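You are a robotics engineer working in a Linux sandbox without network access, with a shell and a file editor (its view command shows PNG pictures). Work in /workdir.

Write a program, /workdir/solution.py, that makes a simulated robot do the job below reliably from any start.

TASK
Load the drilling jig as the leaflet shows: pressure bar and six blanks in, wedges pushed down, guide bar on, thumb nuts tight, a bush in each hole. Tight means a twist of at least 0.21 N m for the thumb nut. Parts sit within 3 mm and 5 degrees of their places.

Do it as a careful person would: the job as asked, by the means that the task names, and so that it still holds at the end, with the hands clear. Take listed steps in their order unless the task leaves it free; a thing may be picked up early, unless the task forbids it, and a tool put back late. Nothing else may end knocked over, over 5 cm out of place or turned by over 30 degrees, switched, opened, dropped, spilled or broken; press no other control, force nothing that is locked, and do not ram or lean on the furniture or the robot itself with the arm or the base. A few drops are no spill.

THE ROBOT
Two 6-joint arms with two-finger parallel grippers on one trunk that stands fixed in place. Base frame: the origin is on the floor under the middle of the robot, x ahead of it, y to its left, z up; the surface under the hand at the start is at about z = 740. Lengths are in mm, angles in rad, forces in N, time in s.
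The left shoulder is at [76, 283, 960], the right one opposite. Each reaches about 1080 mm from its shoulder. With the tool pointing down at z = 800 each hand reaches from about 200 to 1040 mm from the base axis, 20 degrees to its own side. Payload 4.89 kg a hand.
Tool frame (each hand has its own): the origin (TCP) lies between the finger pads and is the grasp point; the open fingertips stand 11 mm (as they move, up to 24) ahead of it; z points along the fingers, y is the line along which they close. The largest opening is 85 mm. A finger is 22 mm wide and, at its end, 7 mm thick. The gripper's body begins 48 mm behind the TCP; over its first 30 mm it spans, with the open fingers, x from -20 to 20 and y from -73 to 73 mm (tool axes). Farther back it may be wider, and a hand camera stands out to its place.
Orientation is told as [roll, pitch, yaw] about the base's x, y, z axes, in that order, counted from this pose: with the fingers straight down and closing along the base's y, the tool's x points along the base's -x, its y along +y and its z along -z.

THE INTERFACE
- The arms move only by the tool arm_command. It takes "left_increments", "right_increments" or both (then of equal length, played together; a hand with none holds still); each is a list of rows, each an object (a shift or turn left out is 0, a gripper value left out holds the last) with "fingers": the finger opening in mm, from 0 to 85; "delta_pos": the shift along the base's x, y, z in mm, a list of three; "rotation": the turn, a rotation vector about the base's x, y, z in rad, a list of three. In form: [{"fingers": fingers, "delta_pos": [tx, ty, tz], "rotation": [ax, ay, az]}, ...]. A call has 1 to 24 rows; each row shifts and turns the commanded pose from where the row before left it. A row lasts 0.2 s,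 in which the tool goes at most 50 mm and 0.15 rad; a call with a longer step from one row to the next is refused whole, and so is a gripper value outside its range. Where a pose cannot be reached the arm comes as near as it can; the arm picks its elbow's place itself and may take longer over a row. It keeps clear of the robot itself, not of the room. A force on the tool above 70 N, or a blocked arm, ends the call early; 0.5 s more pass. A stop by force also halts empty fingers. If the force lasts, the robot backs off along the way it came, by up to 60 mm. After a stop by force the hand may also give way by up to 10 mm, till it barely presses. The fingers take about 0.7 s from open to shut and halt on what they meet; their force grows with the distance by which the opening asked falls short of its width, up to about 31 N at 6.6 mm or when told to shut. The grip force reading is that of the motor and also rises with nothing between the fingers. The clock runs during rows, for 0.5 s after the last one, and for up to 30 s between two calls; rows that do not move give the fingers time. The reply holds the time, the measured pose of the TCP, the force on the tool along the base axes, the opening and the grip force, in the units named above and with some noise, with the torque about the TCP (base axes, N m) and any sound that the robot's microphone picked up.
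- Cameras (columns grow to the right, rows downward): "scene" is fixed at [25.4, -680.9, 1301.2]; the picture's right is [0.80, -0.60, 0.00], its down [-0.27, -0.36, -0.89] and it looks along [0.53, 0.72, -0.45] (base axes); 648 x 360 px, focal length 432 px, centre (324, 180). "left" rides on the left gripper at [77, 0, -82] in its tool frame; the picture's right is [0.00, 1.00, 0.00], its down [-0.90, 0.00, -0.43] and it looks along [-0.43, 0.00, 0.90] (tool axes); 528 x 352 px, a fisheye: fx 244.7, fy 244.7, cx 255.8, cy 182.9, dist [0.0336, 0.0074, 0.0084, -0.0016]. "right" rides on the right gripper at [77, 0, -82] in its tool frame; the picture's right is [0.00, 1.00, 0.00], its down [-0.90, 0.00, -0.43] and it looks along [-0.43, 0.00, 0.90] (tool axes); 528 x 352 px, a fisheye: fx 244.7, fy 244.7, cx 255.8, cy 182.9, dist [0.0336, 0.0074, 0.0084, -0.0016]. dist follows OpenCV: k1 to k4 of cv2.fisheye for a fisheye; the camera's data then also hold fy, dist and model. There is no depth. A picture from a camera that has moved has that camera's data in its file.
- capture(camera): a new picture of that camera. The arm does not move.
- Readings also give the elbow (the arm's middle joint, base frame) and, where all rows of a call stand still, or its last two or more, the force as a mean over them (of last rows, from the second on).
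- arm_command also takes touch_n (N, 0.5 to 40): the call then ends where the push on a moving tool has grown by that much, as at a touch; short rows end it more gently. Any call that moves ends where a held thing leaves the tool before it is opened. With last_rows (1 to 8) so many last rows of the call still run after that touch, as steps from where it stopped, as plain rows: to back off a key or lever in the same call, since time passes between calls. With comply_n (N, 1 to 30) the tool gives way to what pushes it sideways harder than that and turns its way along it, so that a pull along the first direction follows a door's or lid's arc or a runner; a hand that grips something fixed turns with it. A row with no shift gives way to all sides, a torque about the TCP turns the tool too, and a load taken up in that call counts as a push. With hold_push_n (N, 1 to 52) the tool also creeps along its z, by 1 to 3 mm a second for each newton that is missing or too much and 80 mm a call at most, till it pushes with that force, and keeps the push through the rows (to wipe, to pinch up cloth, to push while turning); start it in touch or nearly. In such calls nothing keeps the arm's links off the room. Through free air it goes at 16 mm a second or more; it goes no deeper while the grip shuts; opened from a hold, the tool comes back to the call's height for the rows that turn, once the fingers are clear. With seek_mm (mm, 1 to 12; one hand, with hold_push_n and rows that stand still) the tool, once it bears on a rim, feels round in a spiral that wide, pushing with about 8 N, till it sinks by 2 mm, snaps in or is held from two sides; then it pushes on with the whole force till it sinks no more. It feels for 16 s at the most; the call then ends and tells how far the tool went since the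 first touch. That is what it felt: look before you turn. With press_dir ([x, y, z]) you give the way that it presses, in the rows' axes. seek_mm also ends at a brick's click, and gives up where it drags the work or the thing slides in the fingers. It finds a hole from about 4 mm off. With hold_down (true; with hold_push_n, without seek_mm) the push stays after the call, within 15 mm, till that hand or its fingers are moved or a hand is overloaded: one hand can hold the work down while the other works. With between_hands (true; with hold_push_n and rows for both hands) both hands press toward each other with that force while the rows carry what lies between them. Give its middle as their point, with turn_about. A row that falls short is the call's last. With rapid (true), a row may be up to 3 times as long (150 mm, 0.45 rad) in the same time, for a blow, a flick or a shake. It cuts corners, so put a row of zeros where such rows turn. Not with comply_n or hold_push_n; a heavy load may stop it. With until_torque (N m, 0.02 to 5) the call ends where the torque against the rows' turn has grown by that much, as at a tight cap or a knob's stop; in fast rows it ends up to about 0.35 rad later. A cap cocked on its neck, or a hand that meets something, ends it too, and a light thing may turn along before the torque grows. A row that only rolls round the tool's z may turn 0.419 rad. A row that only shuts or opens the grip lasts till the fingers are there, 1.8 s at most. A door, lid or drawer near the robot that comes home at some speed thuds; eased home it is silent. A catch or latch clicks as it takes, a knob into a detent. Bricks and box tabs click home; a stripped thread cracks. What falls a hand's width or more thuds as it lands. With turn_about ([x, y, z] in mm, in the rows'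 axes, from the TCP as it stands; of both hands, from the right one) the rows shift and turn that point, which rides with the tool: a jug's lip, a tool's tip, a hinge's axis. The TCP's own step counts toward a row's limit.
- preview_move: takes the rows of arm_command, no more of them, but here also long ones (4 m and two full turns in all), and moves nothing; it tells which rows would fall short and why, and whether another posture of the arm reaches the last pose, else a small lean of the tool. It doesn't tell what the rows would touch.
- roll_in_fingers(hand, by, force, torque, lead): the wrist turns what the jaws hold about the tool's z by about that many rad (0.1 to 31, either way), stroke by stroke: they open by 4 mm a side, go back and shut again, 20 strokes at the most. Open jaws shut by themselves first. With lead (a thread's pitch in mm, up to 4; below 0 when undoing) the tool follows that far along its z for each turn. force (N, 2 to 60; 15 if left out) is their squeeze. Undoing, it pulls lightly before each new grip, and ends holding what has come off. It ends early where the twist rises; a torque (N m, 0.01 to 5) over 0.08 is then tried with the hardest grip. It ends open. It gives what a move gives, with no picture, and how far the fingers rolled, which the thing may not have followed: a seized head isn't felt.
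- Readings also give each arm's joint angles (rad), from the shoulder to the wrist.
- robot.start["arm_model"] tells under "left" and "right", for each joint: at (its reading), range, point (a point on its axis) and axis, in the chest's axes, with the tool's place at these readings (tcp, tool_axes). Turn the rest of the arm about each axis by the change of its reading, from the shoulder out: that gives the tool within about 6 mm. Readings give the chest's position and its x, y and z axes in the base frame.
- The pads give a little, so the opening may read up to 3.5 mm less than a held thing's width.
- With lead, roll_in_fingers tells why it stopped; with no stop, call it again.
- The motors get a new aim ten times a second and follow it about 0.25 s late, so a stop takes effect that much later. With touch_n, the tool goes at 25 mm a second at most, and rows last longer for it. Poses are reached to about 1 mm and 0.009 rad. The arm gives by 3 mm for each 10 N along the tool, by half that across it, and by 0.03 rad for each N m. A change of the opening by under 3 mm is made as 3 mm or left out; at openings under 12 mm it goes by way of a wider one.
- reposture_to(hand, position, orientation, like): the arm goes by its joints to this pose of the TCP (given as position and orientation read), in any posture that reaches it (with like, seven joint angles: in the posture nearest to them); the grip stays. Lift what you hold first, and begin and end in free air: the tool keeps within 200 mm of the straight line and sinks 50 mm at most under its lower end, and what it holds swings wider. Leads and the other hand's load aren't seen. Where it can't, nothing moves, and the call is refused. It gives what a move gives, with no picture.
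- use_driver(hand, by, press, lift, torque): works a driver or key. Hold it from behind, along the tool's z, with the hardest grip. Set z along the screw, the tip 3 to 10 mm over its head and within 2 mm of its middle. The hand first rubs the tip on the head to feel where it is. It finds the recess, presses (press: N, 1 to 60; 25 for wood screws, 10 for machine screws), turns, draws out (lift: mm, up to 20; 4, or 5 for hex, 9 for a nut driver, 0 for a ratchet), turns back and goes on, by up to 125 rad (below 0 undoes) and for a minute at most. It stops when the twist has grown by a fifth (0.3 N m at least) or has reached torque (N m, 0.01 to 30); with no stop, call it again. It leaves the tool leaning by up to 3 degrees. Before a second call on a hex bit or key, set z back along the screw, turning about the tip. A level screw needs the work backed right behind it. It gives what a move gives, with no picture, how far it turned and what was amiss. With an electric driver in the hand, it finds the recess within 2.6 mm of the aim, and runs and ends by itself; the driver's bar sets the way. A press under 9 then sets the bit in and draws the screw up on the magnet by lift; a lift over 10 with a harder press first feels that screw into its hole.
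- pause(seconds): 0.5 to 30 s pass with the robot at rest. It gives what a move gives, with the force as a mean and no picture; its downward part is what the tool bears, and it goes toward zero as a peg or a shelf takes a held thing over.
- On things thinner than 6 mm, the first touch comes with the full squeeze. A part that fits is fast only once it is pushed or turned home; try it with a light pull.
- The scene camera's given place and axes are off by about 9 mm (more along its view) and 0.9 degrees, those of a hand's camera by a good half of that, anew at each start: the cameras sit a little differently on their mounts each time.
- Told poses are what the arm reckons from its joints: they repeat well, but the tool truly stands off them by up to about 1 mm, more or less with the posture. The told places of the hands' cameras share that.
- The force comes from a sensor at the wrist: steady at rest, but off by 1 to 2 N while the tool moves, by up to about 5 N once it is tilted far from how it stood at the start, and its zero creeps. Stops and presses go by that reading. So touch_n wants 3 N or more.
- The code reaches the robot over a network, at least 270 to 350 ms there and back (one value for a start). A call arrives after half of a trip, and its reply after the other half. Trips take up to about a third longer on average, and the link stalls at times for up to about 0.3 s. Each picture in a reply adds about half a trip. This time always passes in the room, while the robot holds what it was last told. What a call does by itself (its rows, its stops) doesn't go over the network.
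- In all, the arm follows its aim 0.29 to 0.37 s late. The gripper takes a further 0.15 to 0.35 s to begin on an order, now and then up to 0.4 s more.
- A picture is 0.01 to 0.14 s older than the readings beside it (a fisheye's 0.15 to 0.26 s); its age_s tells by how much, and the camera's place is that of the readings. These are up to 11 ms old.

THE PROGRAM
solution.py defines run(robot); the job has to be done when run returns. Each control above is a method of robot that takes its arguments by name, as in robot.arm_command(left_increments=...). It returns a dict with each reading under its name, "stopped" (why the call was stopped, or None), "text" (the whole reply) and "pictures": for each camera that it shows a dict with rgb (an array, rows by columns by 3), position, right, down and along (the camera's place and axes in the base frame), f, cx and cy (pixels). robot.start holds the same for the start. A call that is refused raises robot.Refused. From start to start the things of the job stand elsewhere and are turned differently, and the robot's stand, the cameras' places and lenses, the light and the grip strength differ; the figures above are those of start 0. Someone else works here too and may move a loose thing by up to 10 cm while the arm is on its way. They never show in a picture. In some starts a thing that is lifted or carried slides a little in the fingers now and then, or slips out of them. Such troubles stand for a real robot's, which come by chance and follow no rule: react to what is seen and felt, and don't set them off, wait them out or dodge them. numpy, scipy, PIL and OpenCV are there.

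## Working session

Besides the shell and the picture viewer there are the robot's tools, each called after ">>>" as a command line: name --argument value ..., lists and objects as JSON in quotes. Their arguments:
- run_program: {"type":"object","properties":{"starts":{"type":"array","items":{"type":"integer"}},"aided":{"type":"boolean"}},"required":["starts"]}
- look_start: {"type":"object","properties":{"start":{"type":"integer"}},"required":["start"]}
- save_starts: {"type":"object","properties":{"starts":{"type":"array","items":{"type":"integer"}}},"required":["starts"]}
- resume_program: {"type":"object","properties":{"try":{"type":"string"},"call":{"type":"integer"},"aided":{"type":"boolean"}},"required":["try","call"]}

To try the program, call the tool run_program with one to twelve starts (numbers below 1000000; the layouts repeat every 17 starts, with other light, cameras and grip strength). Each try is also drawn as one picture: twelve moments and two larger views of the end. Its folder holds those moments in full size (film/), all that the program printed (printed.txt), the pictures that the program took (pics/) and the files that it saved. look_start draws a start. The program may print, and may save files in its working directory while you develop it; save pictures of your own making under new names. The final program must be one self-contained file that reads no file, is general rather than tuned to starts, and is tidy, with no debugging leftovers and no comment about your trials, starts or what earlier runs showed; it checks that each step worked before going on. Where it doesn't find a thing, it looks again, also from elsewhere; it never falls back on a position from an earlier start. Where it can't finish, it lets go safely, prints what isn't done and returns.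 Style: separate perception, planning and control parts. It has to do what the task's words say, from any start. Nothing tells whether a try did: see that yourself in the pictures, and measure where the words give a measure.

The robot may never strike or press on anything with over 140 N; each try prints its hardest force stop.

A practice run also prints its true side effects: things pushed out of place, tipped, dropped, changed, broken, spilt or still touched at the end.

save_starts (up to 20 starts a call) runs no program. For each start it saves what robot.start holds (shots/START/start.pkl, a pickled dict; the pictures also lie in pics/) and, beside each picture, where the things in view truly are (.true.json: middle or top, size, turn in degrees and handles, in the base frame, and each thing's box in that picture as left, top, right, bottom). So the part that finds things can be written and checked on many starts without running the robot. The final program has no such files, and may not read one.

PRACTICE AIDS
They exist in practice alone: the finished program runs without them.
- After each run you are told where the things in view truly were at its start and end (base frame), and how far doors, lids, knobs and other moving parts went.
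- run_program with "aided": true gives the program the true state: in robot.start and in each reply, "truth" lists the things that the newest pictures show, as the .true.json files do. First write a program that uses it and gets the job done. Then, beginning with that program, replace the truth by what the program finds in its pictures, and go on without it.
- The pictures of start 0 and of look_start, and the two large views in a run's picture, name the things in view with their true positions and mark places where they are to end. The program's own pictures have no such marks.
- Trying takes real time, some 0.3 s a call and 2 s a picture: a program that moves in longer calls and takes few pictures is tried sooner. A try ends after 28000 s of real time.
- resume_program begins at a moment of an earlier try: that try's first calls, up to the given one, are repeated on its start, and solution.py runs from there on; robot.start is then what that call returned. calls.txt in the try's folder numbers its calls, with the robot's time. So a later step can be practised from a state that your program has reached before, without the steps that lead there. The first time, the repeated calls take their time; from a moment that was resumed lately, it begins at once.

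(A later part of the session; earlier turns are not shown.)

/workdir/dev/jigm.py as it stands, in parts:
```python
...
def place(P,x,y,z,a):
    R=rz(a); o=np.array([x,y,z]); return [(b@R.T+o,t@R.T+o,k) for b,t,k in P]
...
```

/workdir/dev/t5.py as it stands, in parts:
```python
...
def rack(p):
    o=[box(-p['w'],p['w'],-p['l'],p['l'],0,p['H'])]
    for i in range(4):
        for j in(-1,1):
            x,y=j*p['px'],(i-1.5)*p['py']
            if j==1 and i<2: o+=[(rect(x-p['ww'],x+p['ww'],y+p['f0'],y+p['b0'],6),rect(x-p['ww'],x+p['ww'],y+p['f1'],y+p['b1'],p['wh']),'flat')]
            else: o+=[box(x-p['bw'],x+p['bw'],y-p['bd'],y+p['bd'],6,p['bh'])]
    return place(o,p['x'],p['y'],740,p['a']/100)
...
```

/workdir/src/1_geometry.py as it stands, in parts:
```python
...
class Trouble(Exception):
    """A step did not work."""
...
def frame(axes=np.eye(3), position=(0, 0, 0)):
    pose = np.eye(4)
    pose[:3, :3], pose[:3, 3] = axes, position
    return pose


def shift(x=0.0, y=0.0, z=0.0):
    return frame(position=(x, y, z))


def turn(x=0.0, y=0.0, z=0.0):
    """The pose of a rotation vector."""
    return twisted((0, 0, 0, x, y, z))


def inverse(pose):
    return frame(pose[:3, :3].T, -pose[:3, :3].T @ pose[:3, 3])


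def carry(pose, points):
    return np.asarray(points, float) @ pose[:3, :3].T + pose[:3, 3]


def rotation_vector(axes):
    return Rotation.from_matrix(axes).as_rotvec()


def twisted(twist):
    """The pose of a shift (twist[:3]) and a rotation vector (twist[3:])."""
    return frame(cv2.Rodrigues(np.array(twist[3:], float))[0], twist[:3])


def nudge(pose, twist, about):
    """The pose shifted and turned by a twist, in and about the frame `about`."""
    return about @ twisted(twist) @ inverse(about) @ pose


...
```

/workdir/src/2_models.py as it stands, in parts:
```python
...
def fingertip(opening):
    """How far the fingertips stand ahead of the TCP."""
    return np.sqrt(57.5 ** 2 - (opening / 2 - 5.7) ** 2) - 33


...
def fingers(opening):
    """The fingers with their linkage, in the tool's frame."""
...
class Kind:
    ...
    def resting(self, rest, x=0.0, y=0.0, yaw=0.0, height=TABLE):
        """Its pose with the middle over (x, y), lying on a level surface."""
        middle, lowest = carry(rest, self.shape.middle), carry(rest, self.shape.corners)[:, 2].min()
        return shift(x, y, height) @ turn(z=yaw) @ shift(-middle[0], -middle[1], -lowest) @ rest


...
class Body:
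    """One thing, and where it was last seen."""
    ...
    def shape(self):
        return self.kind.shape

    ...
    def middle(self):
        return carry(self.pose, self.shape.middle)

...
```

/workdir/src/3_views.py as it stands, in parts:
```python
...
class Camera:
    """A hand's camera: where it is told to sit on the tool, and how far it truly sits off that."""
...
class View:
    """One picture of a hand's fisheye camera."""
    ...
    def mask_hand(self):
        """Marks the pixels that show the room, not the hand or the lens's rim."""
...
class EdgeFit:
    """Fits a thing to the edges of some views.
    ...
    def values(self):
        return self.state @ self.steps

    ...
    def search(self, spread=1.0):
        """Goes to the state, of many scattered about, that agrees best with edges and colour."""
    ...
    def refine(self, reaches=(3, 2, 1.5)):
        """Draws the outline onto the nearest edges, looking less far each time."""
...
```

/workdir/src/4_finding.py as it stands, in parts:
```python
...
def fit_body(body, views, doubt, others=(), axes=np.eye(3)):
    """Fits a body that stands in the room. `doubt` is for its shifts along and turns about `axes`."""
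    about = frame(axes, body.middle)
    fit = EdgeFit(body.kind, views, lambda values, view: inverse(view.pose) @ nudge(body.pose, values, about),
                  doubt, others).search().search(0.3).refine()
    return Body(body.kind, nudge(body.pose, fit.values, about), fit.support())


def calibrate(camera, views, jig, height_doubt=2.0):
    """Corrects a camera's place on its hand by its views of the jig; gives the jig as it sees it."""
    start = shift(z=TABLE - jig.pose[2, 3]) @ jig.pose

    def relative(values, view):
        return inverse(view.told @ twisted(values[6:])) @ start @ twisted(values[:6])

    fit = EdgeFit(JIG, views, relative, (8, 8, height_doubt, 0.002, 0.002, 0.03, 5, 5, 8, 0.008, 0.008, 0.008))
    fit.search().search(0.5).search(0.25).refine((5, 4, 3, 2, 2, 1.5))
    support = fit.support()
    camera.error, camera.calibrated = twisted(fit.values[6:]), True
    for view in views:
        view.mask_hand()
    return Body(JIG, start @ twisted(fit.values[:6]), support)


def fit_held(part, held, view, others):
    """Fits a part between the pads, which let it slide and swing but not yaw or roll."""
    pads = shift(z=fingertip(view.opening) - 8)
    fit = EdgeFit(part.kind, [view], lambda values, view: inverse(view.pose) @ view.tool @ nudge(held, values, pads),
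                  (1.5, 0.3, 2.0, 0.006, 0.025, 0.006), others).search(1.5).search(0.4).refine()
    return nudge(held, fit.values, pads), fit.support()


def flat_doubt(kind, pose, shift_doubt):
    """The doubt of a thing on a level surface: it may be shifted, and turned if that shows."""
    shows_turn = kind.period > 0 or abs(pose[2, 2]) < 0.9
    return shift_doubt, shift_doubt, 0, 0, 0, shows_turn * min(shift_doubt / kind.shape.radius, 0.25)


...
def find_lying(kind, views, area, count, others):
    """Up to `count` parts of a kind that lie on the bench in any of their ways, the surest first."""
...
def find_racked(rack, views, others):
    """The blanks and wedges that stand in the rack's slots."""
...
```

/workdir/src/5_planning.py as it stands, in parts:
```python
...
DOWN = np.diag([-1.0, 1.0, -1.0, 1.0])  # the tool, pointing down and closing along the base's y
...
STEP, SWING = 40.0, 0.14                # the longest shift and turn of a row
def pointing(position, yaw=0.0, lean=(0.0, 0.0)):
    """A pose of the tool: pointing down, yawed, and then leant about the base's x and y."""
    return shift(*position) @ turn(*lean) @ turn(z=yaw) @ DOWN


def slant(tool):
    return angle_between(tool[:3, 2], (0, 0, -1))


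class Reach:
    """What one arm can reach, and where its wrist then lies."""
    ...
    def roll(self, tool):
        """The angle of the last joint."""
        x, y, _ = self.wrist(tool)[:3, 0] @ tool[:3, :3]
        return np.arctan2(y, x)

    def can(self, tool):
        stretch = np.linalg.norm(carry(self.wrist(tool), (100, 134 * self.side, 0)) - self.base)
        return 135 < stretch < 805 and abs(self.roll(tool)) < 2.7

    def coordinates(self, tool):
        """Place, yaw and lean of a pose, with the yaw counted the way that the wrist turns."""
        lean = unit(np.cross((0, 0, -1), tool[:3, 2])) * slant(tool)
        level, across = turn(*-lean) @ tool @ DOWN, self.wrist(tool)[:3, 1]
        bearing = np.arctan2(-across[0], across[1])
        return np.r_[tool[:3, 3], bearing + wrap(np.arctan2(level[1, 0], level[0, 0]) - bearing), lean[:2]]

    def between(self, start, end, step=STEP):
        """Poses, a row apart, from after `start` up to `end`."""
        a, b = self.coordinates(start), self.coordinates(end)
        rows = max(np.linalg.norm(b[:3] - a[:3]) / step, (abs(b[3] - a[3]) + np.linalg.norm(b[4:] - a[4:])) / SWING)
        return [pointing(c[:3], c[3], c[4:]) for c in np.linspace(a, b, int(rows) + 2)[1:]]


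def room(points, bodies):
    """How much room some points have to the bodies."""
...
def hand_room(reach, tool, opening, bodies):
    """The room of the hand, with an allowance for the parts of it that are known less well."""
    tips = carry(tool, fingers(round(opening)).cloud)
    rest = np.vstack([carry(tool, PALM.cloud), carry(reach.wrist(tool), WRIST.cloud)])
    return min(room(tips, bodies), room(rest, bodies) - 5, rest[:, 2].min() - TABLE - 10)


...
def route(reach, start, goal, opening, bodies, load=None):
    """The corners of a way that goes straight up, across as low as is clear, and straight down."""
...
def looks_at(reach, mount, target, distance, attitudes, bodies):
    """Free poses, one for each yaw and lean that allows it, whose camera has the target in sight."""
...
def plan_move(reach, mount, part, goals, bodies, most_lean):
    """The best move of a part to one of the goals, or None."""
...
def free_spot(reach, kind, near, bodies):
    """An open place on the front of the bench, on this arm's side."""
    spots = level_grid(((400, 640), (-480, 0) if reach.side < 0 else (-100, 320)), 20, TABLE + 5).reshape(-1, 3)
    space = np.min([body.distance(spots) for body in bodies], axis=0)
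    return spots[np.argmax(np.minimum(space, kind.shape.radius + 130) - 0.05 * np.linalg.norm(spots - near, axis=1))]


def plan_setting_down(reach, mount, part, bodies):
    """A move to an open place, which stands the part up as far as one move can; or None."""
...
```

```bash
cd /workdir; cat >> src/5_planning.py <<'E'


def hover_over(reach, tool, opening, bodies):
    """The lowest pose over a grip at which the hand may arrive without feeling its way."""
    for height in range(45, 250, 10):
        if hand_room(reach, shift(z=height) @ tool, opening, bodies) >= 8:
            break
    return shift(z=height) @ tool
E
cat > src/6_control.py <<'E'


# ======================================================================================
# Control
# ======================================================================================

class Arm:
    """One arm with its hand and camera. `aim` is the pose that it was last told to take."""

    def __init__(self, robot, name):
        self.robot, self.name = robot, name
        self.read(robot.start)
        self.aim, self.checks = self.pose, np.ones(6)
        self.reach = Reach(np.add(robot.start["arm_model"][name]["point"][0], robot.start["chest position"]))
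        self.camera = Camera(robot.start["pictures"][name], self.pose)
        self.home = pointing((480, 400 * self.reach.side, TABLE + 340))
        self.part, self.held, self.width = None, None, None

    def read(self, reply):
        axes = Rotation.from_euler("xyz", reply[f"{self.name}_orientation"]).as_matrix()
        self.pose = frame(axes, reply[f"{self.name}_position"]) @ DOWN
        self.force = np.array(reply[f"{self.name}_ft_force"])
        self.opening = reply[f"{self.name}_grip_width"]
        return reply

    def forget_aim(self, axes=slice(None)):
        """After a stop or a move of the robot's own making, the aim is about where the tool is."""
        self.checks[axes] = 0
        self.aim = nudge(self.aim, self._lag() * (self.checks == 0), shift(*self.aim[:3, 3]))

    def _lag(self):
        return np.r_[self.pose[:3, 3] - self.aim[:3, 3], rotation_vector(self.pose[:3, :3] @ self.aim[:3, :3].T)]

    def _check_aim(self):
        """At rest in free air the tool stands at its aim but for a small error, which is averaged out."""
        self.checks = np.minimum(self.checks + 1, 5)
        self.aim = nudge(self.aim, self._lag() / self.checks, shift(*self.aim[:3, 3]))

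    def play(self, poses, opening=None, **options):
        """Takes the aim through the poses, a row for each. Tells why it stopped, if it did."""
        for first in range(0, len(poses), 24):
            rows, aim = [], self.aim
            for pose in poses[first:first + 24]:
                rows.append({"delta_pos": (pose[:3, 3] - aim[:3, 3]).tolist(),
                             "rotation": rotation_vector(pose[:3, :3] @ aim[:3, :3].T).tolist()})
                aim = pose
            if opening is not None:
                rows[0]["fingers"] = float(opening)
            stopped = self.read(self.robot.arm_command(**{f"{self.name}_increments": rows}, **options))["stopped"]
            self.aim = aim
            if stopped:
                return stopped
        return None

    def go(self, *corners, opening=None, step=STEP):
        """Moves through free air and comes to rest."""
        poses = []
        for start, end in zip((self.aim, *corners), corners):
            if not np.allclose(start, end, atol=1e-4):
                poses += self.reach.between(start, end, step) + [end]
        stopped = self.play(poses + [corners[-1]] * 2, opening)
        if stopped or np.linalg.norm(self._lag()[:3]) > 12:
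            self.forget_aim()
            raise Trouble(f"the {self.name} arm did not arrive: {stopped}")
        self._check_aim()
        self.check_hold()

    def rise(self, height, step=STEP):
        self.go(shift(z=height) @ self.aim, step=step)

    def lower(self, goal, touch=5, step=5):
        """Goes straight down to the goal, or till it touches. Tells whether it touched."""
        stopped = self.play(self.reach.between(self.aim, goal, step), touch_n=touch)
        if stopped:
            self.forget_aim(2)
        self.check_hold()
        return bool(stopped)

    def set_fingers(self, opening):
        self.play([self.aim], opening)

    def take(self, part, held, width):
        """Shuts the fingers on a part that lies at `held` in the tool's frame."""
        self.set_fingers(0)
        self.part, self.held, self.width = part, held, width
        self.check_hold()

    def check_hold(self):
        if self.part and not -4 < self.opening - self.width < 3:
            raise Trouble(f"the {self.name} hand does not hold the {self.part.kind.name} as it should")

    def let_go(self, opening):
        part, self.part = self.part, None
        part.pose = self.pose @ self.held
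        self.set_fingers(opening)
        return part

    def screw(self, torque, lead):
        """Turns on what lies between the fingers. Tells whether the twist rose to the torque."""
        reply = self.read(self.robot.roll_in_fingers(hand=self.name, by=31, force=15, lead=lead, torque=torque))
        self.forget_aim()
        return "twist" in (reply["stopped"] or "")

    def look(self):
        return View(self.robot.capture(camera=self.name)["pictures"][self.name], self.camera, self.opening)
E
cat > src/7_job.py <<'E'


# ======================================================================================
# The job
# ======================================================================================

ATTEMPTS = 6
SEEN = 0.25                # the support from which a fit counts
TIGHT, THREAD = 0.37, 1.25  # the twist asked for on a thumb nut (N m), and its thread's pitch
WEDGING = 26               # the push on a wedge

SURVEY = {"right": ((500, -400), (700, -400), (680, -150), (500, -150)),
          "left": ((500, 350), (680, 350), (680, 120), (500, 120))}
# Attitudes of the hand for looking at something: yaw, and lean about the base's x and y.
ALL_ROUND = ((1.57, 0, 0), (0, 0.4, 0), (0, 0, -0.45), (0, 0, 0), (0, -0.4, 0), (-1.57, 0, 0))
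CLOSER = ((0, 0, 0), (1.57, 0, 0), (-1.57, 0, 0))
# Where a part is tried next, across and along the jig, when it does not go in.
DODGES = ((0, 0), (0, 0), (0, -1.2), (1.5, 0), (0, 1.2), (-1.5, 0), (3, 0), (-3, 0))


class Job:
    def __init__(self, robot):
        self.left, self.right = Arm(robot, "left"), Arm(robot, "right")
        self.arms = (self.right, self.left)
        self.jig = self.leaflet = self.rack = self.board = None
        self.loose, self.seated = [], {}
        self.wedged, self.tight = False, set()

    def bodies(self, *without):
        known = [self.jig, self.leaflet, self.rack, self.board, *self.loose, *self.seated.values()]
        return [body for body in known if body and body not in without]

    def missing(self, kind):
        """How many parts of a kind are neither in the jig nor known to lie somewhere."""
        return sum(seat.kind is kind for seat in SEATS) - sum(body.kind is kind for body in self.bodies())

    def racked(self, part):
        return part.upright and self.rack.distance(carry(part.pose, [(0, 0, 5)]))[0] < 0

    # ---- getting about ----

    def travel(self, arm, goal, opening=None):
        """Takes a hand, with what it holds, over everything to the goal; the other one makes room."""
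        for other in self.arms:
            if other is not arm and np.linalg.norm(other.aim[:3, 3] - other.home[:3, 3]) > 20:
                self._travel(other, other.home)
        self._travel(arm, goal, opening)

    def _travel(self, arm, goal, opening=None):
        load = carry(arm.held, arm.part.shape.cloud) if arm.part else None
        up, *rest = route(arm.reach, arm.aim, goal, max(arm.opening, opening or 0), self.bodies(), load)
        if opening is not None and up[2, 3] > arm.aim[2, 3] + 1:
            arm.go(up)
        arm.go(up, *rest, opening=opening)

    # ---- looking ----

    def look_from(self, arm, poses):
        views = []
        for pose in poses:
            self.travel(arm, pose, 85)
            views.append(arm.look())
        return views

    def survey(self, arm, yaw=0.0):
        return self.look_from(arm, [pointing((x, y, TABLE + 320), yaw) for x, y in SURVEY[arm.name]])

    def look_at(self, arm, target, distance, attitudes):
        for distance in (distance, distance + 50, distance + 100):
            poses = looks_at(arm.reach, arm.camera.mount, target, distance, attitudes, self.bodies())
            if len(poses) > len(attitudes) / 2:
                break
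        return self.look_from(arm, poses)

    def find_fixture(self, kind, views, count, least):
        """Finds a fixture in the views, or else in new ones from other sides."""
        doubt = (8, 8, 7, 0, 0, 0.03) if not all(view.camera.calibrated for view in views) else (4, 4, 0, 0, 0, 0.03)
        for yaw in (None, 1.2, -1.2):
            if yaw:
                views = [view for arm in self.arms for view in self.survey(arm, yaw)]
            body = find_fixture(kind, views, doubt, count, self.bodies())
            if body.score > least:
                return body
        raise Trouble(f"the {kind.name} is not to be found")

    def take_stock(self):
        """Finds everything on the bench, and the true places of the hands' cameras."""
        self._travel(self.left, self.left.home)
        right, left = (self.survey(arm) for arm in self.arms)
        self.jig = self.find_fixture(JIG, right, 4, 0.33)
        self.leaflet = self.find_fixture(LEAFLET, right, 4, 0.4)
        views = right + left
        for arm, own in ((self.left, left), (self.right, right)):
            close = self.look_at(arm, carry(self.jig.pose, (0, -10, 60)), 280, ALL_ROUND)
            self.jig = calibrate(arm.camera, own, close, self.jig)
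            if self.jig.score < 0.35:
                raise Trouble(f"the {arm.name} camera does not make out the jig")
            views += close
        self.leaflet = fit_body(self.leaflet, views, (8, 8, 0, 0, 0, 0.02), [self.jig])
        self.leaflet.pose[2, 3] = TABLE
        self.rack = self.find_fixture(RACK, views, 2, 0.35)
        self.loose = find_racked(self.rack, views, [self.jig])
        self.board = self.find_fixture(BOARD, views, 2, 0.45)
        for kind in (BAR, GUIDE, NUT, BUSH):
            self.loose += find_lying(kind, views, BENCH, self.missing(kind), self.bodies())

    def find_again(self, kind, views, area):
        """Forgets where the parts of a kind lay in an area, and finds them in the views."""
        (x0, x1), (y0, y1) = area
        self.loose = [part for part in self.loose if part.kind is not kind or self.racked(part)
                      or not (x0 < part.middle[0] < x1 and y0 < part.middle[1] < y1)]
        self.loose += find_lying(kind, views, area, self.missing(kind), self.bodies())

    def search_near(self, arm, kind, place, span=140):
        views = self.look_at(arm, np.r_[place[:2], TABLE + 10], 200 + span * 0.7, CLOSER)
        self.find_again(kind, views, [(value - span, value + span) for value in place[:2]])

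    def search_everywhere(self, kind):
        for yaw in (0.0, 1.4, -1.4):
            self.find_again(kind, [view for arm in self.arms for view in self.survey(arm, yaw)], BENCH)
            if any(part.kind is kind for part in self.loose):
                return
        raise Trouble(f"no {kind.name} is to be found")

    def refit_jig(self, view, *in_hand):
        """Finds the jig anew as this camera sees it from here; what sits in it goes along."""
        jig = fit_body(self.jig, [view], (1, 1, 0.5, 0, 0, 0.003), self.bodies(self.jig) + list(in_hand))
        if jig.score > SEEN:
            change = jig.pose @ inverse(self.jig.pose)
            for body in (self.jig, *self.seated.values()):
                body.pose = change @ body.pose

    def refit_part(self, part, view):
        """Finds a loose part anew, near where it was. Tells whether it is there."""
        doubt = (1.5, 1.5, 0.5, 0.006, 0.006, 0.02) if self.racked(part) else flat_doubt(part.kind, part.pose, 2)
        seen = fit_body(part, [view], doubt, self.bodies(part))
        if seen.score > SEEN:
            part.pose, part.score = seen.pose, seen.score
        return seen.score > SEEN

    def sits(self, seat, view):
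        """Whether the view shows the part at its seat; its pose is taken from the view."""
        part = self.seated[seat]
        doubt = (0.7, 1.5, 1.5, 0.015, 0.01, 0.25 if seat.kind is NUT else 0.01)
        seen = fit_body(part, [view], doubt, self.bodies(part), self.jig.pose[:3, :3])
        error = carry(inverse(seat.pose(self.jig)), seen.middle) - part.shape.middle
        if seen.score > SEEN and np.abs(error[:2]).max() < 4 and abs(error[2]) < seat.slack:
            part.pose = seen.pose
            return True
        return False

    # ---- handling a part ----

    def next_part(self, kind):
        if not any(part.kind is kind for part in self.loose):
            self.search_everywhere(kind)
        return max((part for part in self.loose if part.kind is kind), key=lambda part: part.score)

    def plan(self, part, seat):
        """The arm and the move that bring a part to its seat, or else nearer to that."""
        arms = self.arms[::-1] if self.racked(part) or part.middle[1] > 170 else self.arms
        lean = 1.0 if part.kind in (BLANK, WEDGE) else 0.0
        for arm in arms:
            move = plan_move(arm.reach, arm.camera.mount, part, [seat.pose(self.jig)], self.bodies(part), lean)
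            if move:
                return arm, move, True
            move = plan_setting_down(arm.reach, arm.camera.mount, part, self.bodies(part))
            if move:
                return arm, move, False
        raise Trouble(f"there is no room to grip the {part.kind.name}")

    def pick(self, arm, part, move):
        """Looks at a part from close by and takes it up. Tells whether it was still there."""
        grip, opening, planned = move.grip, move.pick.opening, part.pose
        self.travel(arm, hover_over(arm.reach, move.pick.pose @ grip.tool, opening, self.bodies()), opening)
        if not self.refit_part(part, arm.look()):
            return False
        pose = part.pose @ inverse(planned) @ move.pick.pose
        tool = pose @ grip.tool
        if hand_room(arm.reach, tool, opening, self.bodies(part)) < 0.5:
            raise Trouble(f"the {part.kind.name} lies nearer to something than it seemed")
        arm.go(shift(z=arm.aim[2, 3] - tool[2, 3] - 8) @ tool)
        if arm.lower(tool, touch=4) and arm.pose[2, 3] > tool[2, 3] + 3:
            raise Trouble(f"the fingers met something over the {part.kind.name}")
        x, _, z = (inverse(arm.pose) @ tool)[:3, 3]
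        self.loose.remove(part)
        arm.take(part, shift(x, 0, z) @ inverse(grip.tool), grip.width)
        arm.rise(35, step=9)
        return True

    def sight_load(self, arm):
        """Sees how the part lies between the pads. Gives the view."""
        view = arm.look()
        held, support = fit_held(arm.part, arm.held, view, self.bodies())
        if support > SEEN:
            arm.held = held
        arm.part.pose = view.tool @ arm.held
        return view

    def set_down(self, arm, goal, opening):
        """Stands or lays what the hand holds on the bench."""
        self.travel(arm, shift(z=45) @ goal @ inverse(arm.held))
        self.sight_load(arm)
        tool = goal @ inverse(arm.held)
        arm.go(shift(z=10) @ tool, step=12)
        arm.lower(shift(z=-4) @ tool, touch=3, step=1.2)
        self.loose.append(arm.let_go(opening))
        self.loose[-1].pose, self.loose[-1].score = goal, 1.0
        arm.rise(50, step=10)

    def height_over(self, arm, seat):
        """How far the held part's middle is over where it would be in its seat."""
        return carry(arm.pose @ arm.held, arm.part.shape.middle)[2] - carry(seat.pose(self.jig), arm.part.shape.middle)[2]

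    def turn_bush_home(self, arm, seat, tool):
        """A bush that jams in its hole is eased, turned a little and pushed again."""
        tried, jam = [0], arm.pose[2, 3] - tool[2, 3]
        for angle in (30, -30, 60, -60, 15, -15, 45, -45, 75, -75):
            turned = nudge(tool, (0, 0, 0, 0, 0, np.radians(angle)), shift(*(tool @ arm.held)[:3, 3]))
            if (angle % 90 in tried or not arm.reach.can(turned)
                    or hand_room(arm.reach, shift(z=1) @ turned, arm.width + 5, self.bodies()) < 1):
                continue
            tried.append(angle % 90)
            eased = shift(z=tool[2, 3] + max(jam + 3, SHANK - 2.5) - arm.aim[2, 3]) @ arm.aim
            arm.play(arm.reach.between(arm.aim, eased, 3) + arm.reach.between(eased, shift(z=eased[2, 3] - tool[2, 3]) @ turned))
            arm.lower(shift(z=-3) @ turned, touch=5, step=2)
            if self.height_over(arm, seat) < seat.slack:
                return

    def insert(self, arm, seat, likeness):
        """Brings the held part over its seat, sights both, and feels its way in."""
        def tool_at(dodge=(0, 0)):
            return seat.pose(self.jig) @ shift(*dodge) @ likeness @ inverse(arm.held)

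        self.travel(arm, shift(z=seat.entry) @ tool_at())
        for dodge in DODGES:
            self.refit_jig(self.sight_load(arm), arm.part)
            tool = tool_at(dodge)
            arm.go(shift(z=seat.entry - 7) @ tool)
            arm.lower(shift(z=-3) @ tool, touch=5, step=3)
            if seat.kind is BUSH and seat.slack < self.height_over(arm, seat) < SHANK - 2:
                self.turn_bush_home(arm, seat, tool)
            if self.height_over(arm, seat) < seat.slack:
                return
            arm.rise(seat.entry - self.height_over(arm, seat), step=8)
        raise Trouble(f"the {seat.kind.name} does not go in")

    def tighten(self, arm, seat):
        """Runs the nut between the fingers down its stud till it is tight."""
        for _ in range(6):
            if arm.screw(TIGHT, THREAD):
                self.tight.add(seat)
                return
        raise Trouble("a thumb nut does not get tight")

    def fill(self, seat):
        """One try at putting a part into a seat. Tells whether it is in."""
        part = self.next_part(seat.kind)
        if not part.upright and part.score < 1:
            self.search_near(self.arms[int(part.middle[1] > 170)], part.kind, part.middle, 30)
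            part = self.next_part(seat.kind)
        arm, move, to_seat = self.plan(part, seat)
        if not self.pick(arm, part, move):
            self.loose.remove(part)
            self.search_near(arm, part.kind, part.middle)
            return False
        if not to_seat:
            self.set_down(arm, move.place.pose, move.place.opening)
            return False
        self.insert(arm, seat, inverse(seat.pose(self.jig)) @ move.place.pose)
        opening = move.place.opening
        if hand_room(arm.reach, shift(z=2) @ arm.pose, opening, self.bodies()) < 1:
            opening = arm.width + 4.5
        if seat.kind is NUT:
            arm.part = None
            self.tighten(arm, seat)
            part.pose = shift(z=seat.pose(self.jig)[2, 3] - (arm.pose @ arm.held)[2, 3]) @ arm.pose @ arm.held
        else:
            arm.let_go(opening)
        self.seated[seat] = part
        arm.rise(50, step=12)
        view = arm.look()
        self.refit_jig(view)
        if not self.sits(seat, view):
            del self.seated[seat]
            raise Trouble(f"the {seat.kind.name} does not sit where it should")
        return True

    def recover(self):
        """Gets the hands empty and clear after a step that did not work."""
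        for arm in self.arms:
            if arm.part and abs(arm.opening - arm.width) > 4:
                part = arm.let_go(min(max(arm.opening, arm.width) + 8, 85))
                arm.rise(40, step=12)
                self.search_near(arm, part.kind, part.middle)
            elif arm.part:
                x, y, _ = free_spot(arm.reach, arm.part.kind, arm.pose[:3, 3], self.bodies())
                pose = arm.pose @ arm.held
                self.set_down(arm, arm.part.kind.resting(frame(pose[:3, :3]), x, y), arm.width + 10)

    def load(self, seat):
        for _ in range(ATTEMPTS):
            try:
                if self.fill(seat):
                    return
            except Trouble as trouble:
                print(f"trying again: {trouble}")
                self.recover()
        raise Trouble(f"the {seat.kind.name} could not be put in")

    def push_down(self, arm, seat, force):
        """Pushes on the top of a seated part with the shut fingertips."""
        part = self.seated[seat]
        top = carry(part.pose, (0, 0, part.shape.size[2]))
        tools = [self.jig.pose @ turn(z=quarter * np.pi / 2) @ DOWN for quarter in range(4)]
        tools = [frame(tool[:3, :3], top + (0, 0, fingertip(0))) for tool in tools]
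        tool = max(filter(arm.reach.can, tools),
                   key=lambda tool: hand_room(arm.reach, tool, 0, self.bodies(part)) - abs(arm.reach.roll(tool)))
        self.travel(arm, shift(z=12) @ tool, 0)
        if not arm.lower(shift(z=-30) @ tool, touch=force, step=1.5):
            raise Trouble(f"the {part.kind.name} does not bear a push")
        arm.rise(50, step=12)

    def push_wedges(self):
        for seat in WEDGE_SEATS * 2:
            self.push_down(self.left, seat, WEDGING)
            view = self.left.look()
            self.refit_jig(view)
            self.sits(seat, view)
        self.wedged = True

    def work(self):
        self.take_stock()
        for seat in SEATS:
            self.load(seat)
            if seat is WEDGE_SEATS[-1]:
                self.push_wedges()

    def withdraw(self):
        for arm in self.arms:
            self._travel(arm, arm.home)


def run(robot):
    job = Job(robot)
    try:
        job.work()
    except (Trouble, robot.Refused) as trouble:
        print(f"giving up: {trouble}")
    job.withdraw()
E
python3 - <<'E'
s=open('/workdir/src/4_finding.py').read()
a=s.index('def calibrate'); b=s.index('def fit_held')
s=s[:a]+'''def calibrate(camera, far, close, jig):
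    """Corrects a camera's place on its hand by its views of the jig; gives the jig as it sees it."""
    start = shift(z=TABLE - jig.pose[2, 3]) @ jig.pose

    def relative(values, view):
        return inverse(view.told @ twisted(values[6:])) @ start @ twisted(values[:6])

    fit = EdgeFit(JIG, far, relative, (8, 8, 0.3, 0.001, 0.001, 0.03, 5, 5, 8, 0.008, 0.008, 0.008))
    fit.search().search(0.4).refine((5, 3))
    fit.views = close
    fit.search(0.7).search(0.3).refine((6, 5, 4, 3))
    camera.error, camera.calibrated = twisted(fit.values[6:]), True
    fit.views = far + close
    for view in fit.views:
        view.mask_hand()
    fit.refine((3, 2, 2, 1.5))
    camera.error = twisted(fit.values[6:])
    return Body(JIG, start @ twisted(fit.values[:6]), fit.support())


'''+s[b:]
open('/workdir/src/4_finding.py','w').write(s)
E
cat > dev/hooks.py <<'E'


# ---------------- development hooks ----------------
import pickle as _pickle, time as _time, traceback as _traceback
np.set_printoptions(precision=1, suppress=True, linewidth=220)
_D = dict(n=0, pic=0, truth={}, t=0, log=[], job=None)
_NAMES = {'pressure bar': 'pressure bar', 'blank': 'slat blank', 'wedge': 'clamping wedge', 'guide bar': 'guide bar', 'bush': 'drill bush'}
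def _p(*a): print(f"[{_D['n']} {_D['t']:.0f}s]", *a)
class _Robot:
    def __init__(s, r): s._r = r; s.start = r.start; s.Refused = r.Refused
    def __getattr__(s, name):
        f = getattr(s._r, name)
        def call(**kw):
            r = f(**kw); _D['n'] += 1; _D['t'] = r.get('time', _D['t'])
            if 'truth' in r: _D['truth'] = r['truth']
            extra = [l for l in r['text'].split('\n') if not l.startswith(('left', 'right', 'time', 'chest', 'stopped', 'truth'))] if name != 'capture' else []
            if (r.get('stopped') and 'touch_n' not in kw) or extra: _p('   !', name, r.get('stopped'), extra)
            elif r.get('stopped') and 'grown' not in r['stopped'] and 'touch' not in r['stopped']: _p('   !', r['stopped'])
            return r
        return call
def _tr(body):
    T = [t for t in (_D['truth'] or []) if t['name'] == _NAMES.get(body.kind.name)]
    if not T: return ''
    t = min(T, key=lambda t: np.linalg.norm(body.middle - t['centre']))
    return f"err{body.middle - t['centre']} tilt{t['tilt']}"
def _yaw(p): return round(float(np.degrees(np.arctan2(p[1, 0], p[0, 0]))), 1)
def _hook(owner, name, after):
    f = owner[name] if isinstance(owner, dict) else getattr(owner, name)
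    def g(*a, **k):
        r = f(*a, **k); after(r, *a, **k); return r
    if isinstance(owner, dict): owner[name] = g
    else: setattr(owner, name, g)
def _look(v, arm):
    v.n = _D['n']; j = _D['job']
    _D['log'].append(dict(n=v.n, hand=arm.name, opening=arm.opening, told=v.told, mount=arm.camera.mount, error=arm.camera.error, tint=arm.camera.bench_tint, truth=_D['truth'], fits=[],
                          bodies=[(b.kind.name, b.pose.copy(), b.score) for b in j.bodies()], held=arm.part and (arm.part.kind.name, arm.held.copy())))
    v.entry = _D['log'][-1]
_hook(Arm, 'look', _look)
def _fit(r, body, views, doubt, *a):
    if len(views) == 1:
        views[0].entry['fits'].append((body.kind.name, body.pose.copy(), r.pose, r.score))
        d = inverse(body.pose) @ r.pose
        if body.kind is not JIG: _p(f'   fit {body.kind.name} {r.score:.2f} d{r.middle - body.middle} r{np.degrees(rotation_vector(d[:3, :3]))} {_tr(r)}')
        else: _p(f'   jig {r.score:.2f} {r.pose[:3, 3]} {_yaw(r.pose)}')
_hook(globals(), 'fit_body', _fit)
def _held(r, part, held, view, others):
    view.entry['fits'].append((part.kind.name, view.tool @ held, view.tool @ r[0], r[1]))
    pads = shift(z=fingertip(view.opening) - 8); d = inverse(pads) @ r[0] @ inverse(held) @ pads
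    _p(f'   held {part.kind.name} {r[1]:.2f} w{view.opening} d{d[:3, 3]} r{np.degrees(rotation_vector(d[:3, :3]))} {_tr(Body(part.kind, view.tool @ r[0]))}')
_hook(globals(), 'fit_held', _held)
_hook(globals(), 'calibrate', lambda r, cam, far, close, jig: _p(f'calibrated {len(close)} {r.score:.2f} {r.pose[:3, 3]} {_yaw(r.pose)} mount {cam.error[:3, 3]} {1000 * rotation_vector(cam.error[:3, :3])}'))
_hook(globals(), 'find_lying', lambda r, kind, *a: _p('found', kind.name, [f'{b.score:.2f} {b.middle[:2]} z{b.pose[2, 2]:.1f}' for b in r]))
_hook(globals(), 'find_racked', lambda r, *a: _p('racked', [f'{b.kind.name[0]}{b.score:.2f}' for b in r]))
_hook(globals(), 'find_fixture', lambda r, *a: _p('fixture', r.kind.name, f'{r.score:.2f} {r.pose[:3, 3]} {_yaw(r.pose)}'))
def _plan(r, job, part, seat):
    arm, m, direct = r; a, b = m.pick.pose @ m.grip.tool, m.place.pose @ m.grip.tool
    _p(f"PLAN {part.kind.name} {seat.x} {arm.name} {'seat' if direct else 'DOWN'} from {part.middle} cost {m.grip.cost:.1f} {m.pick.cost:.1f} {m.place.cost:.1f} yaw {np.degrees(arm.reach.coordinates(a)[3]):.0f}>{np.degrees(arm.reach.coordinates(b)[3]):.0f} slant {np.degrees(slant(a)):.0f}>{np.degrees(slant(b)):.0f} open {m.pick.opening} {m.place.opening}")
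_hook(Job, 'plan', _plan)
_hook(Arm, 'lower', lambda r, arm, goal, **k: _p(f'   lower touched={r} rest{arm.pose[:3, 3] - goal[:3, 3]} rot{np.degrees(rotation_vector(arm.pose[:3, :3] @ goal[:3, :3].T))} F{arm.force} w{arm.opening}'))
_hook(Arm, 'screw', lambda r, arm, *a: _p(f'   screw {r} z{arm.pose[2, 3]} F{arm.force} w{arm.opening}'))
_hook(Job, '__init__', lambda r, job, robot: _D.update(job=job))
_run = run
def run(robot):
    t = _time.process_time()
    try: _run(_Robot(robot))
    except Exception: print('CRASH', _traceback.format_exc())
    _p('end; cpu', round(_time.process_time() - t), 'seated', len(_D['job'].seated))
    _pickle.dump(_D['log'], open('log.pkl', 'wb'))
E
cat > dev/build.sh <<'E'
#!/bin/bash
# build.sh final | dev [extra.py]
cd /workdir
cat src/[0-9]_*.py > solution.py
if [ "$1" = dev ]; then cat dev/hooks.py ${2:-} >> solution.py; fi
python3 -m py_compile solution.py && wc -l solution.py
E
chmod +x dev/build.sh; dev/build.sh dev; python3 -m pyflakes solution.py 2>/dev/null | head
```

```text
1521 solution.py
```

>>> run_program --starts '[34]' --aided true

```text
start 34: the program ran to its end; ended at 676 s after 279 calls; force stops 0; side effects: lt upper4 was pushed out of place; picture: runs/021_start34/film.png
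truly, at the start (base frame, mm): pressure bar middle [468.0, 87.0, 765.0], turned 129.0 degrees; guide bar middle [622.0, -196.0, 748.0], turned -4.0 degrees; slat blank middle [474.0, 284.0, 806.0], turned -88.0 degrees; slat blank middle [522.0, 286.0, 806.0], turned -88.0 degrees; slat blank middle [570.0, 288.0, 806.0], turned -88.0 degrees; slat blank middle [618.0, 290.0, 806.0], turned -88.0 degrees; slat blank middle [572.0, 232.0, 806.0], turned -88.0 degrees; slat blank middle [620.0, 234.0, 806.0], turned -88.0 degrees; clamping wedge middle [476.0, 228.0, 786.0], turned -88.0 degrees; clamping wedge middle [524.0, 230.0, 786.0], turned -88.0 degrees; drill bush middle [439.0, -156.0, 753.0], turned 138.0 degrees; drill bush middle [489.0, -317.0, 753.0], turned -161.0 degrees; drill bush middle [448.0, -48.0, 753.0], turned -61.0 degrees; drill bush middle [471.0, -99.0, 753.0], turned -25.0 degrees; drill bush middle [722.0, 66.0, 753.0], turned -86.0 degrees; drill bush middle [762.0, -309.0, 753.0], turned -112.0 degrees
truly, at the end (base frame, mm): pressure bar middle [617.0, 19.0, 785.0], turned 90.0 degrees; guide bar middle [622.0, -196.0, 748.0], turned -4.0 degrees; slat blank middle [638.0, -65.0, 820.0], turned -90.0 degrees; slat blank middle [638.0, 3.0, 820.0], turned -90.0 degrees; slat blank middle [638.0, 105.0, 820.0], turned -90.0 degrees; slat blank middle [638.0, 71.0, 820.0], turned -90.0 degrees; slat blank middle [638.0, 37.0, 820.0], turned -90.0 degrees; slat blank middle [638.0, -31.0, 820.0], turned -90.0 degrees; clamping wedge middle [603.0, -31.0, 807.0], turned -90.0 degrees; clamping wedge middle [603.0, 71.0, 807.0], turned -90.0 degrees; drill bush middle [439.0, -156.0, 753.0], turned 138.0 degrees; drill bush middle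 [489.0, -317.0, 753.0], turned -161.0 degrees; drill bush middle [448.0, -48.0, 753.0], turned -61.0 degrees; drill bush middle [471.0, -99.0, 753.0], turned -25.0 degrees; drill bush middle [762.0, -309.0, 753.0], turned -112.0 degrees; thumb nut middle [857.0, -242.0, 750.0], turned -161.0 degrees
[237 589s]    held wedge 0.34 w12.0 d[-3.9 -0.4 -1.6] r[-0.1  2.5 -0.5] err[-200.4 -449.6   -7. ] tilt3
[239 594s]    ! stopped in row 7 (right hand): the force on the tool changed by as much as was asked; the commanded pose now lies on the row's line, as far along as the tool got
[239 594s]    lower touched=True rest[-1.1 -0.3  7.9] rot[ 0.2 -0.   0. ] F[ 0.3  0.6 -0.3] w12.0
[241 599s] PLAN wedge -51 right DOWN from [ 400.  -480.   752.5] cost 2.3 0.1 0.1 yaw 0>0 slant 0>0 open 27.5 23.5
[243 602s]    fit wedge 0.52 d[0.7 0.8 0. ] r[-2.3  0.   0. ] err[-202.3 -448.2  -54.5] tilt3
[245 606s]    lower touched=False rest[-0.2 -0.1 -0.3] rot[-0.1 -0.  -0.2] F[0.2 0.4 0.2] w28.1
[249 612s]    held wedge 0.25 w12.0 d[-0.7  0.  -2.3] r[0.1 0.6 0.1] err[-202.7 -449.2   -7. ] tilt3
[251 618s]    ! stopped in row 8 (right hand): the force on the tool changed by as much as was asked; the commanded pose now lies on the row's line, as far along as the tool got
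[251 618s]    lower touched=True rest[-0.7 -0.5  6.8] rot[ 0.1 -0.2  0. ] F[ 0.   0.1 -0.2] w12.0
[253 622s] PLAN wedge -51 right DOWN from [ 400.  -480.   752.5] cost 2.3 0.1 0.1 yaw 0>0 slant 0>0 open 27.5 23.5
[255 625s]    fit wedge 0.43 d[ 3.4 -0.   0. ] r[-3.  0.  0.] err[-199.6 -449.   -54.5] tilt3
[257 630s]    lower touched=False rest[ 0.2 -0.1 -0.1] rot[ 0.2 -0.1 -0.1] F[0.3 0.  0.2] w28.1
[261 636s]    held wedge 0.35 w12.0 d[-2.1 -0.6 -1.6] r[-0.   0.9 -0.7] err[-200.7 -449.5   -7.6] tilt3
[263 642s]    ! stopped in row 9 (right hand): the force on the tool changed by as much as was asked; the commanded pose now lies on the row's line, as far along as the tool got
[263 642s]    lower touched=True rest[-0.2  0.5  6.2] rot[-0.   0.2 -0.1] F[ 0.4  0.2 -0.2] w12.0
[265 646s] PLAN wedge -51 right DOWN from [ 400.  -480.   752.5] cost 2.3 0.1 0.1 yaw 0>0 slant 0>0 open 27.5 23.5
[267 649s]    fit wedge 0.62 d[0.8 1.7 0. ] r[-2.1  0.   0. ] err[-202.2 -447.3  -54.5] tilt3
[269 654s]    lower touched=False rest[ 0.2 -0.5 -0.7] rot[-0.   0.1 -0.1] F[0.  0.2 0.2] w28.1
[273 660s]    held wedge 0.38 w12.0 d[-0.5 -0.5 -0.5] r[ 0.  -1.8 -0.5] err[-202.8 -449.2   -9.6] tilt3
[275 666s]    ! stopped in row 12 (right hand): the force on the tool changed by as much as was asked; the commanded pose now lies on the row's line, as far along as the tool got
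[275 666s]    lower touched=True rest[0.2 0.1 4.3] rot[-0.1 -0.5 -0.1] F[1.1 0.2 1.5] w12.0
giving up: the wedge could not be put in
[279 676s] end; cpu 89 seated 8
```

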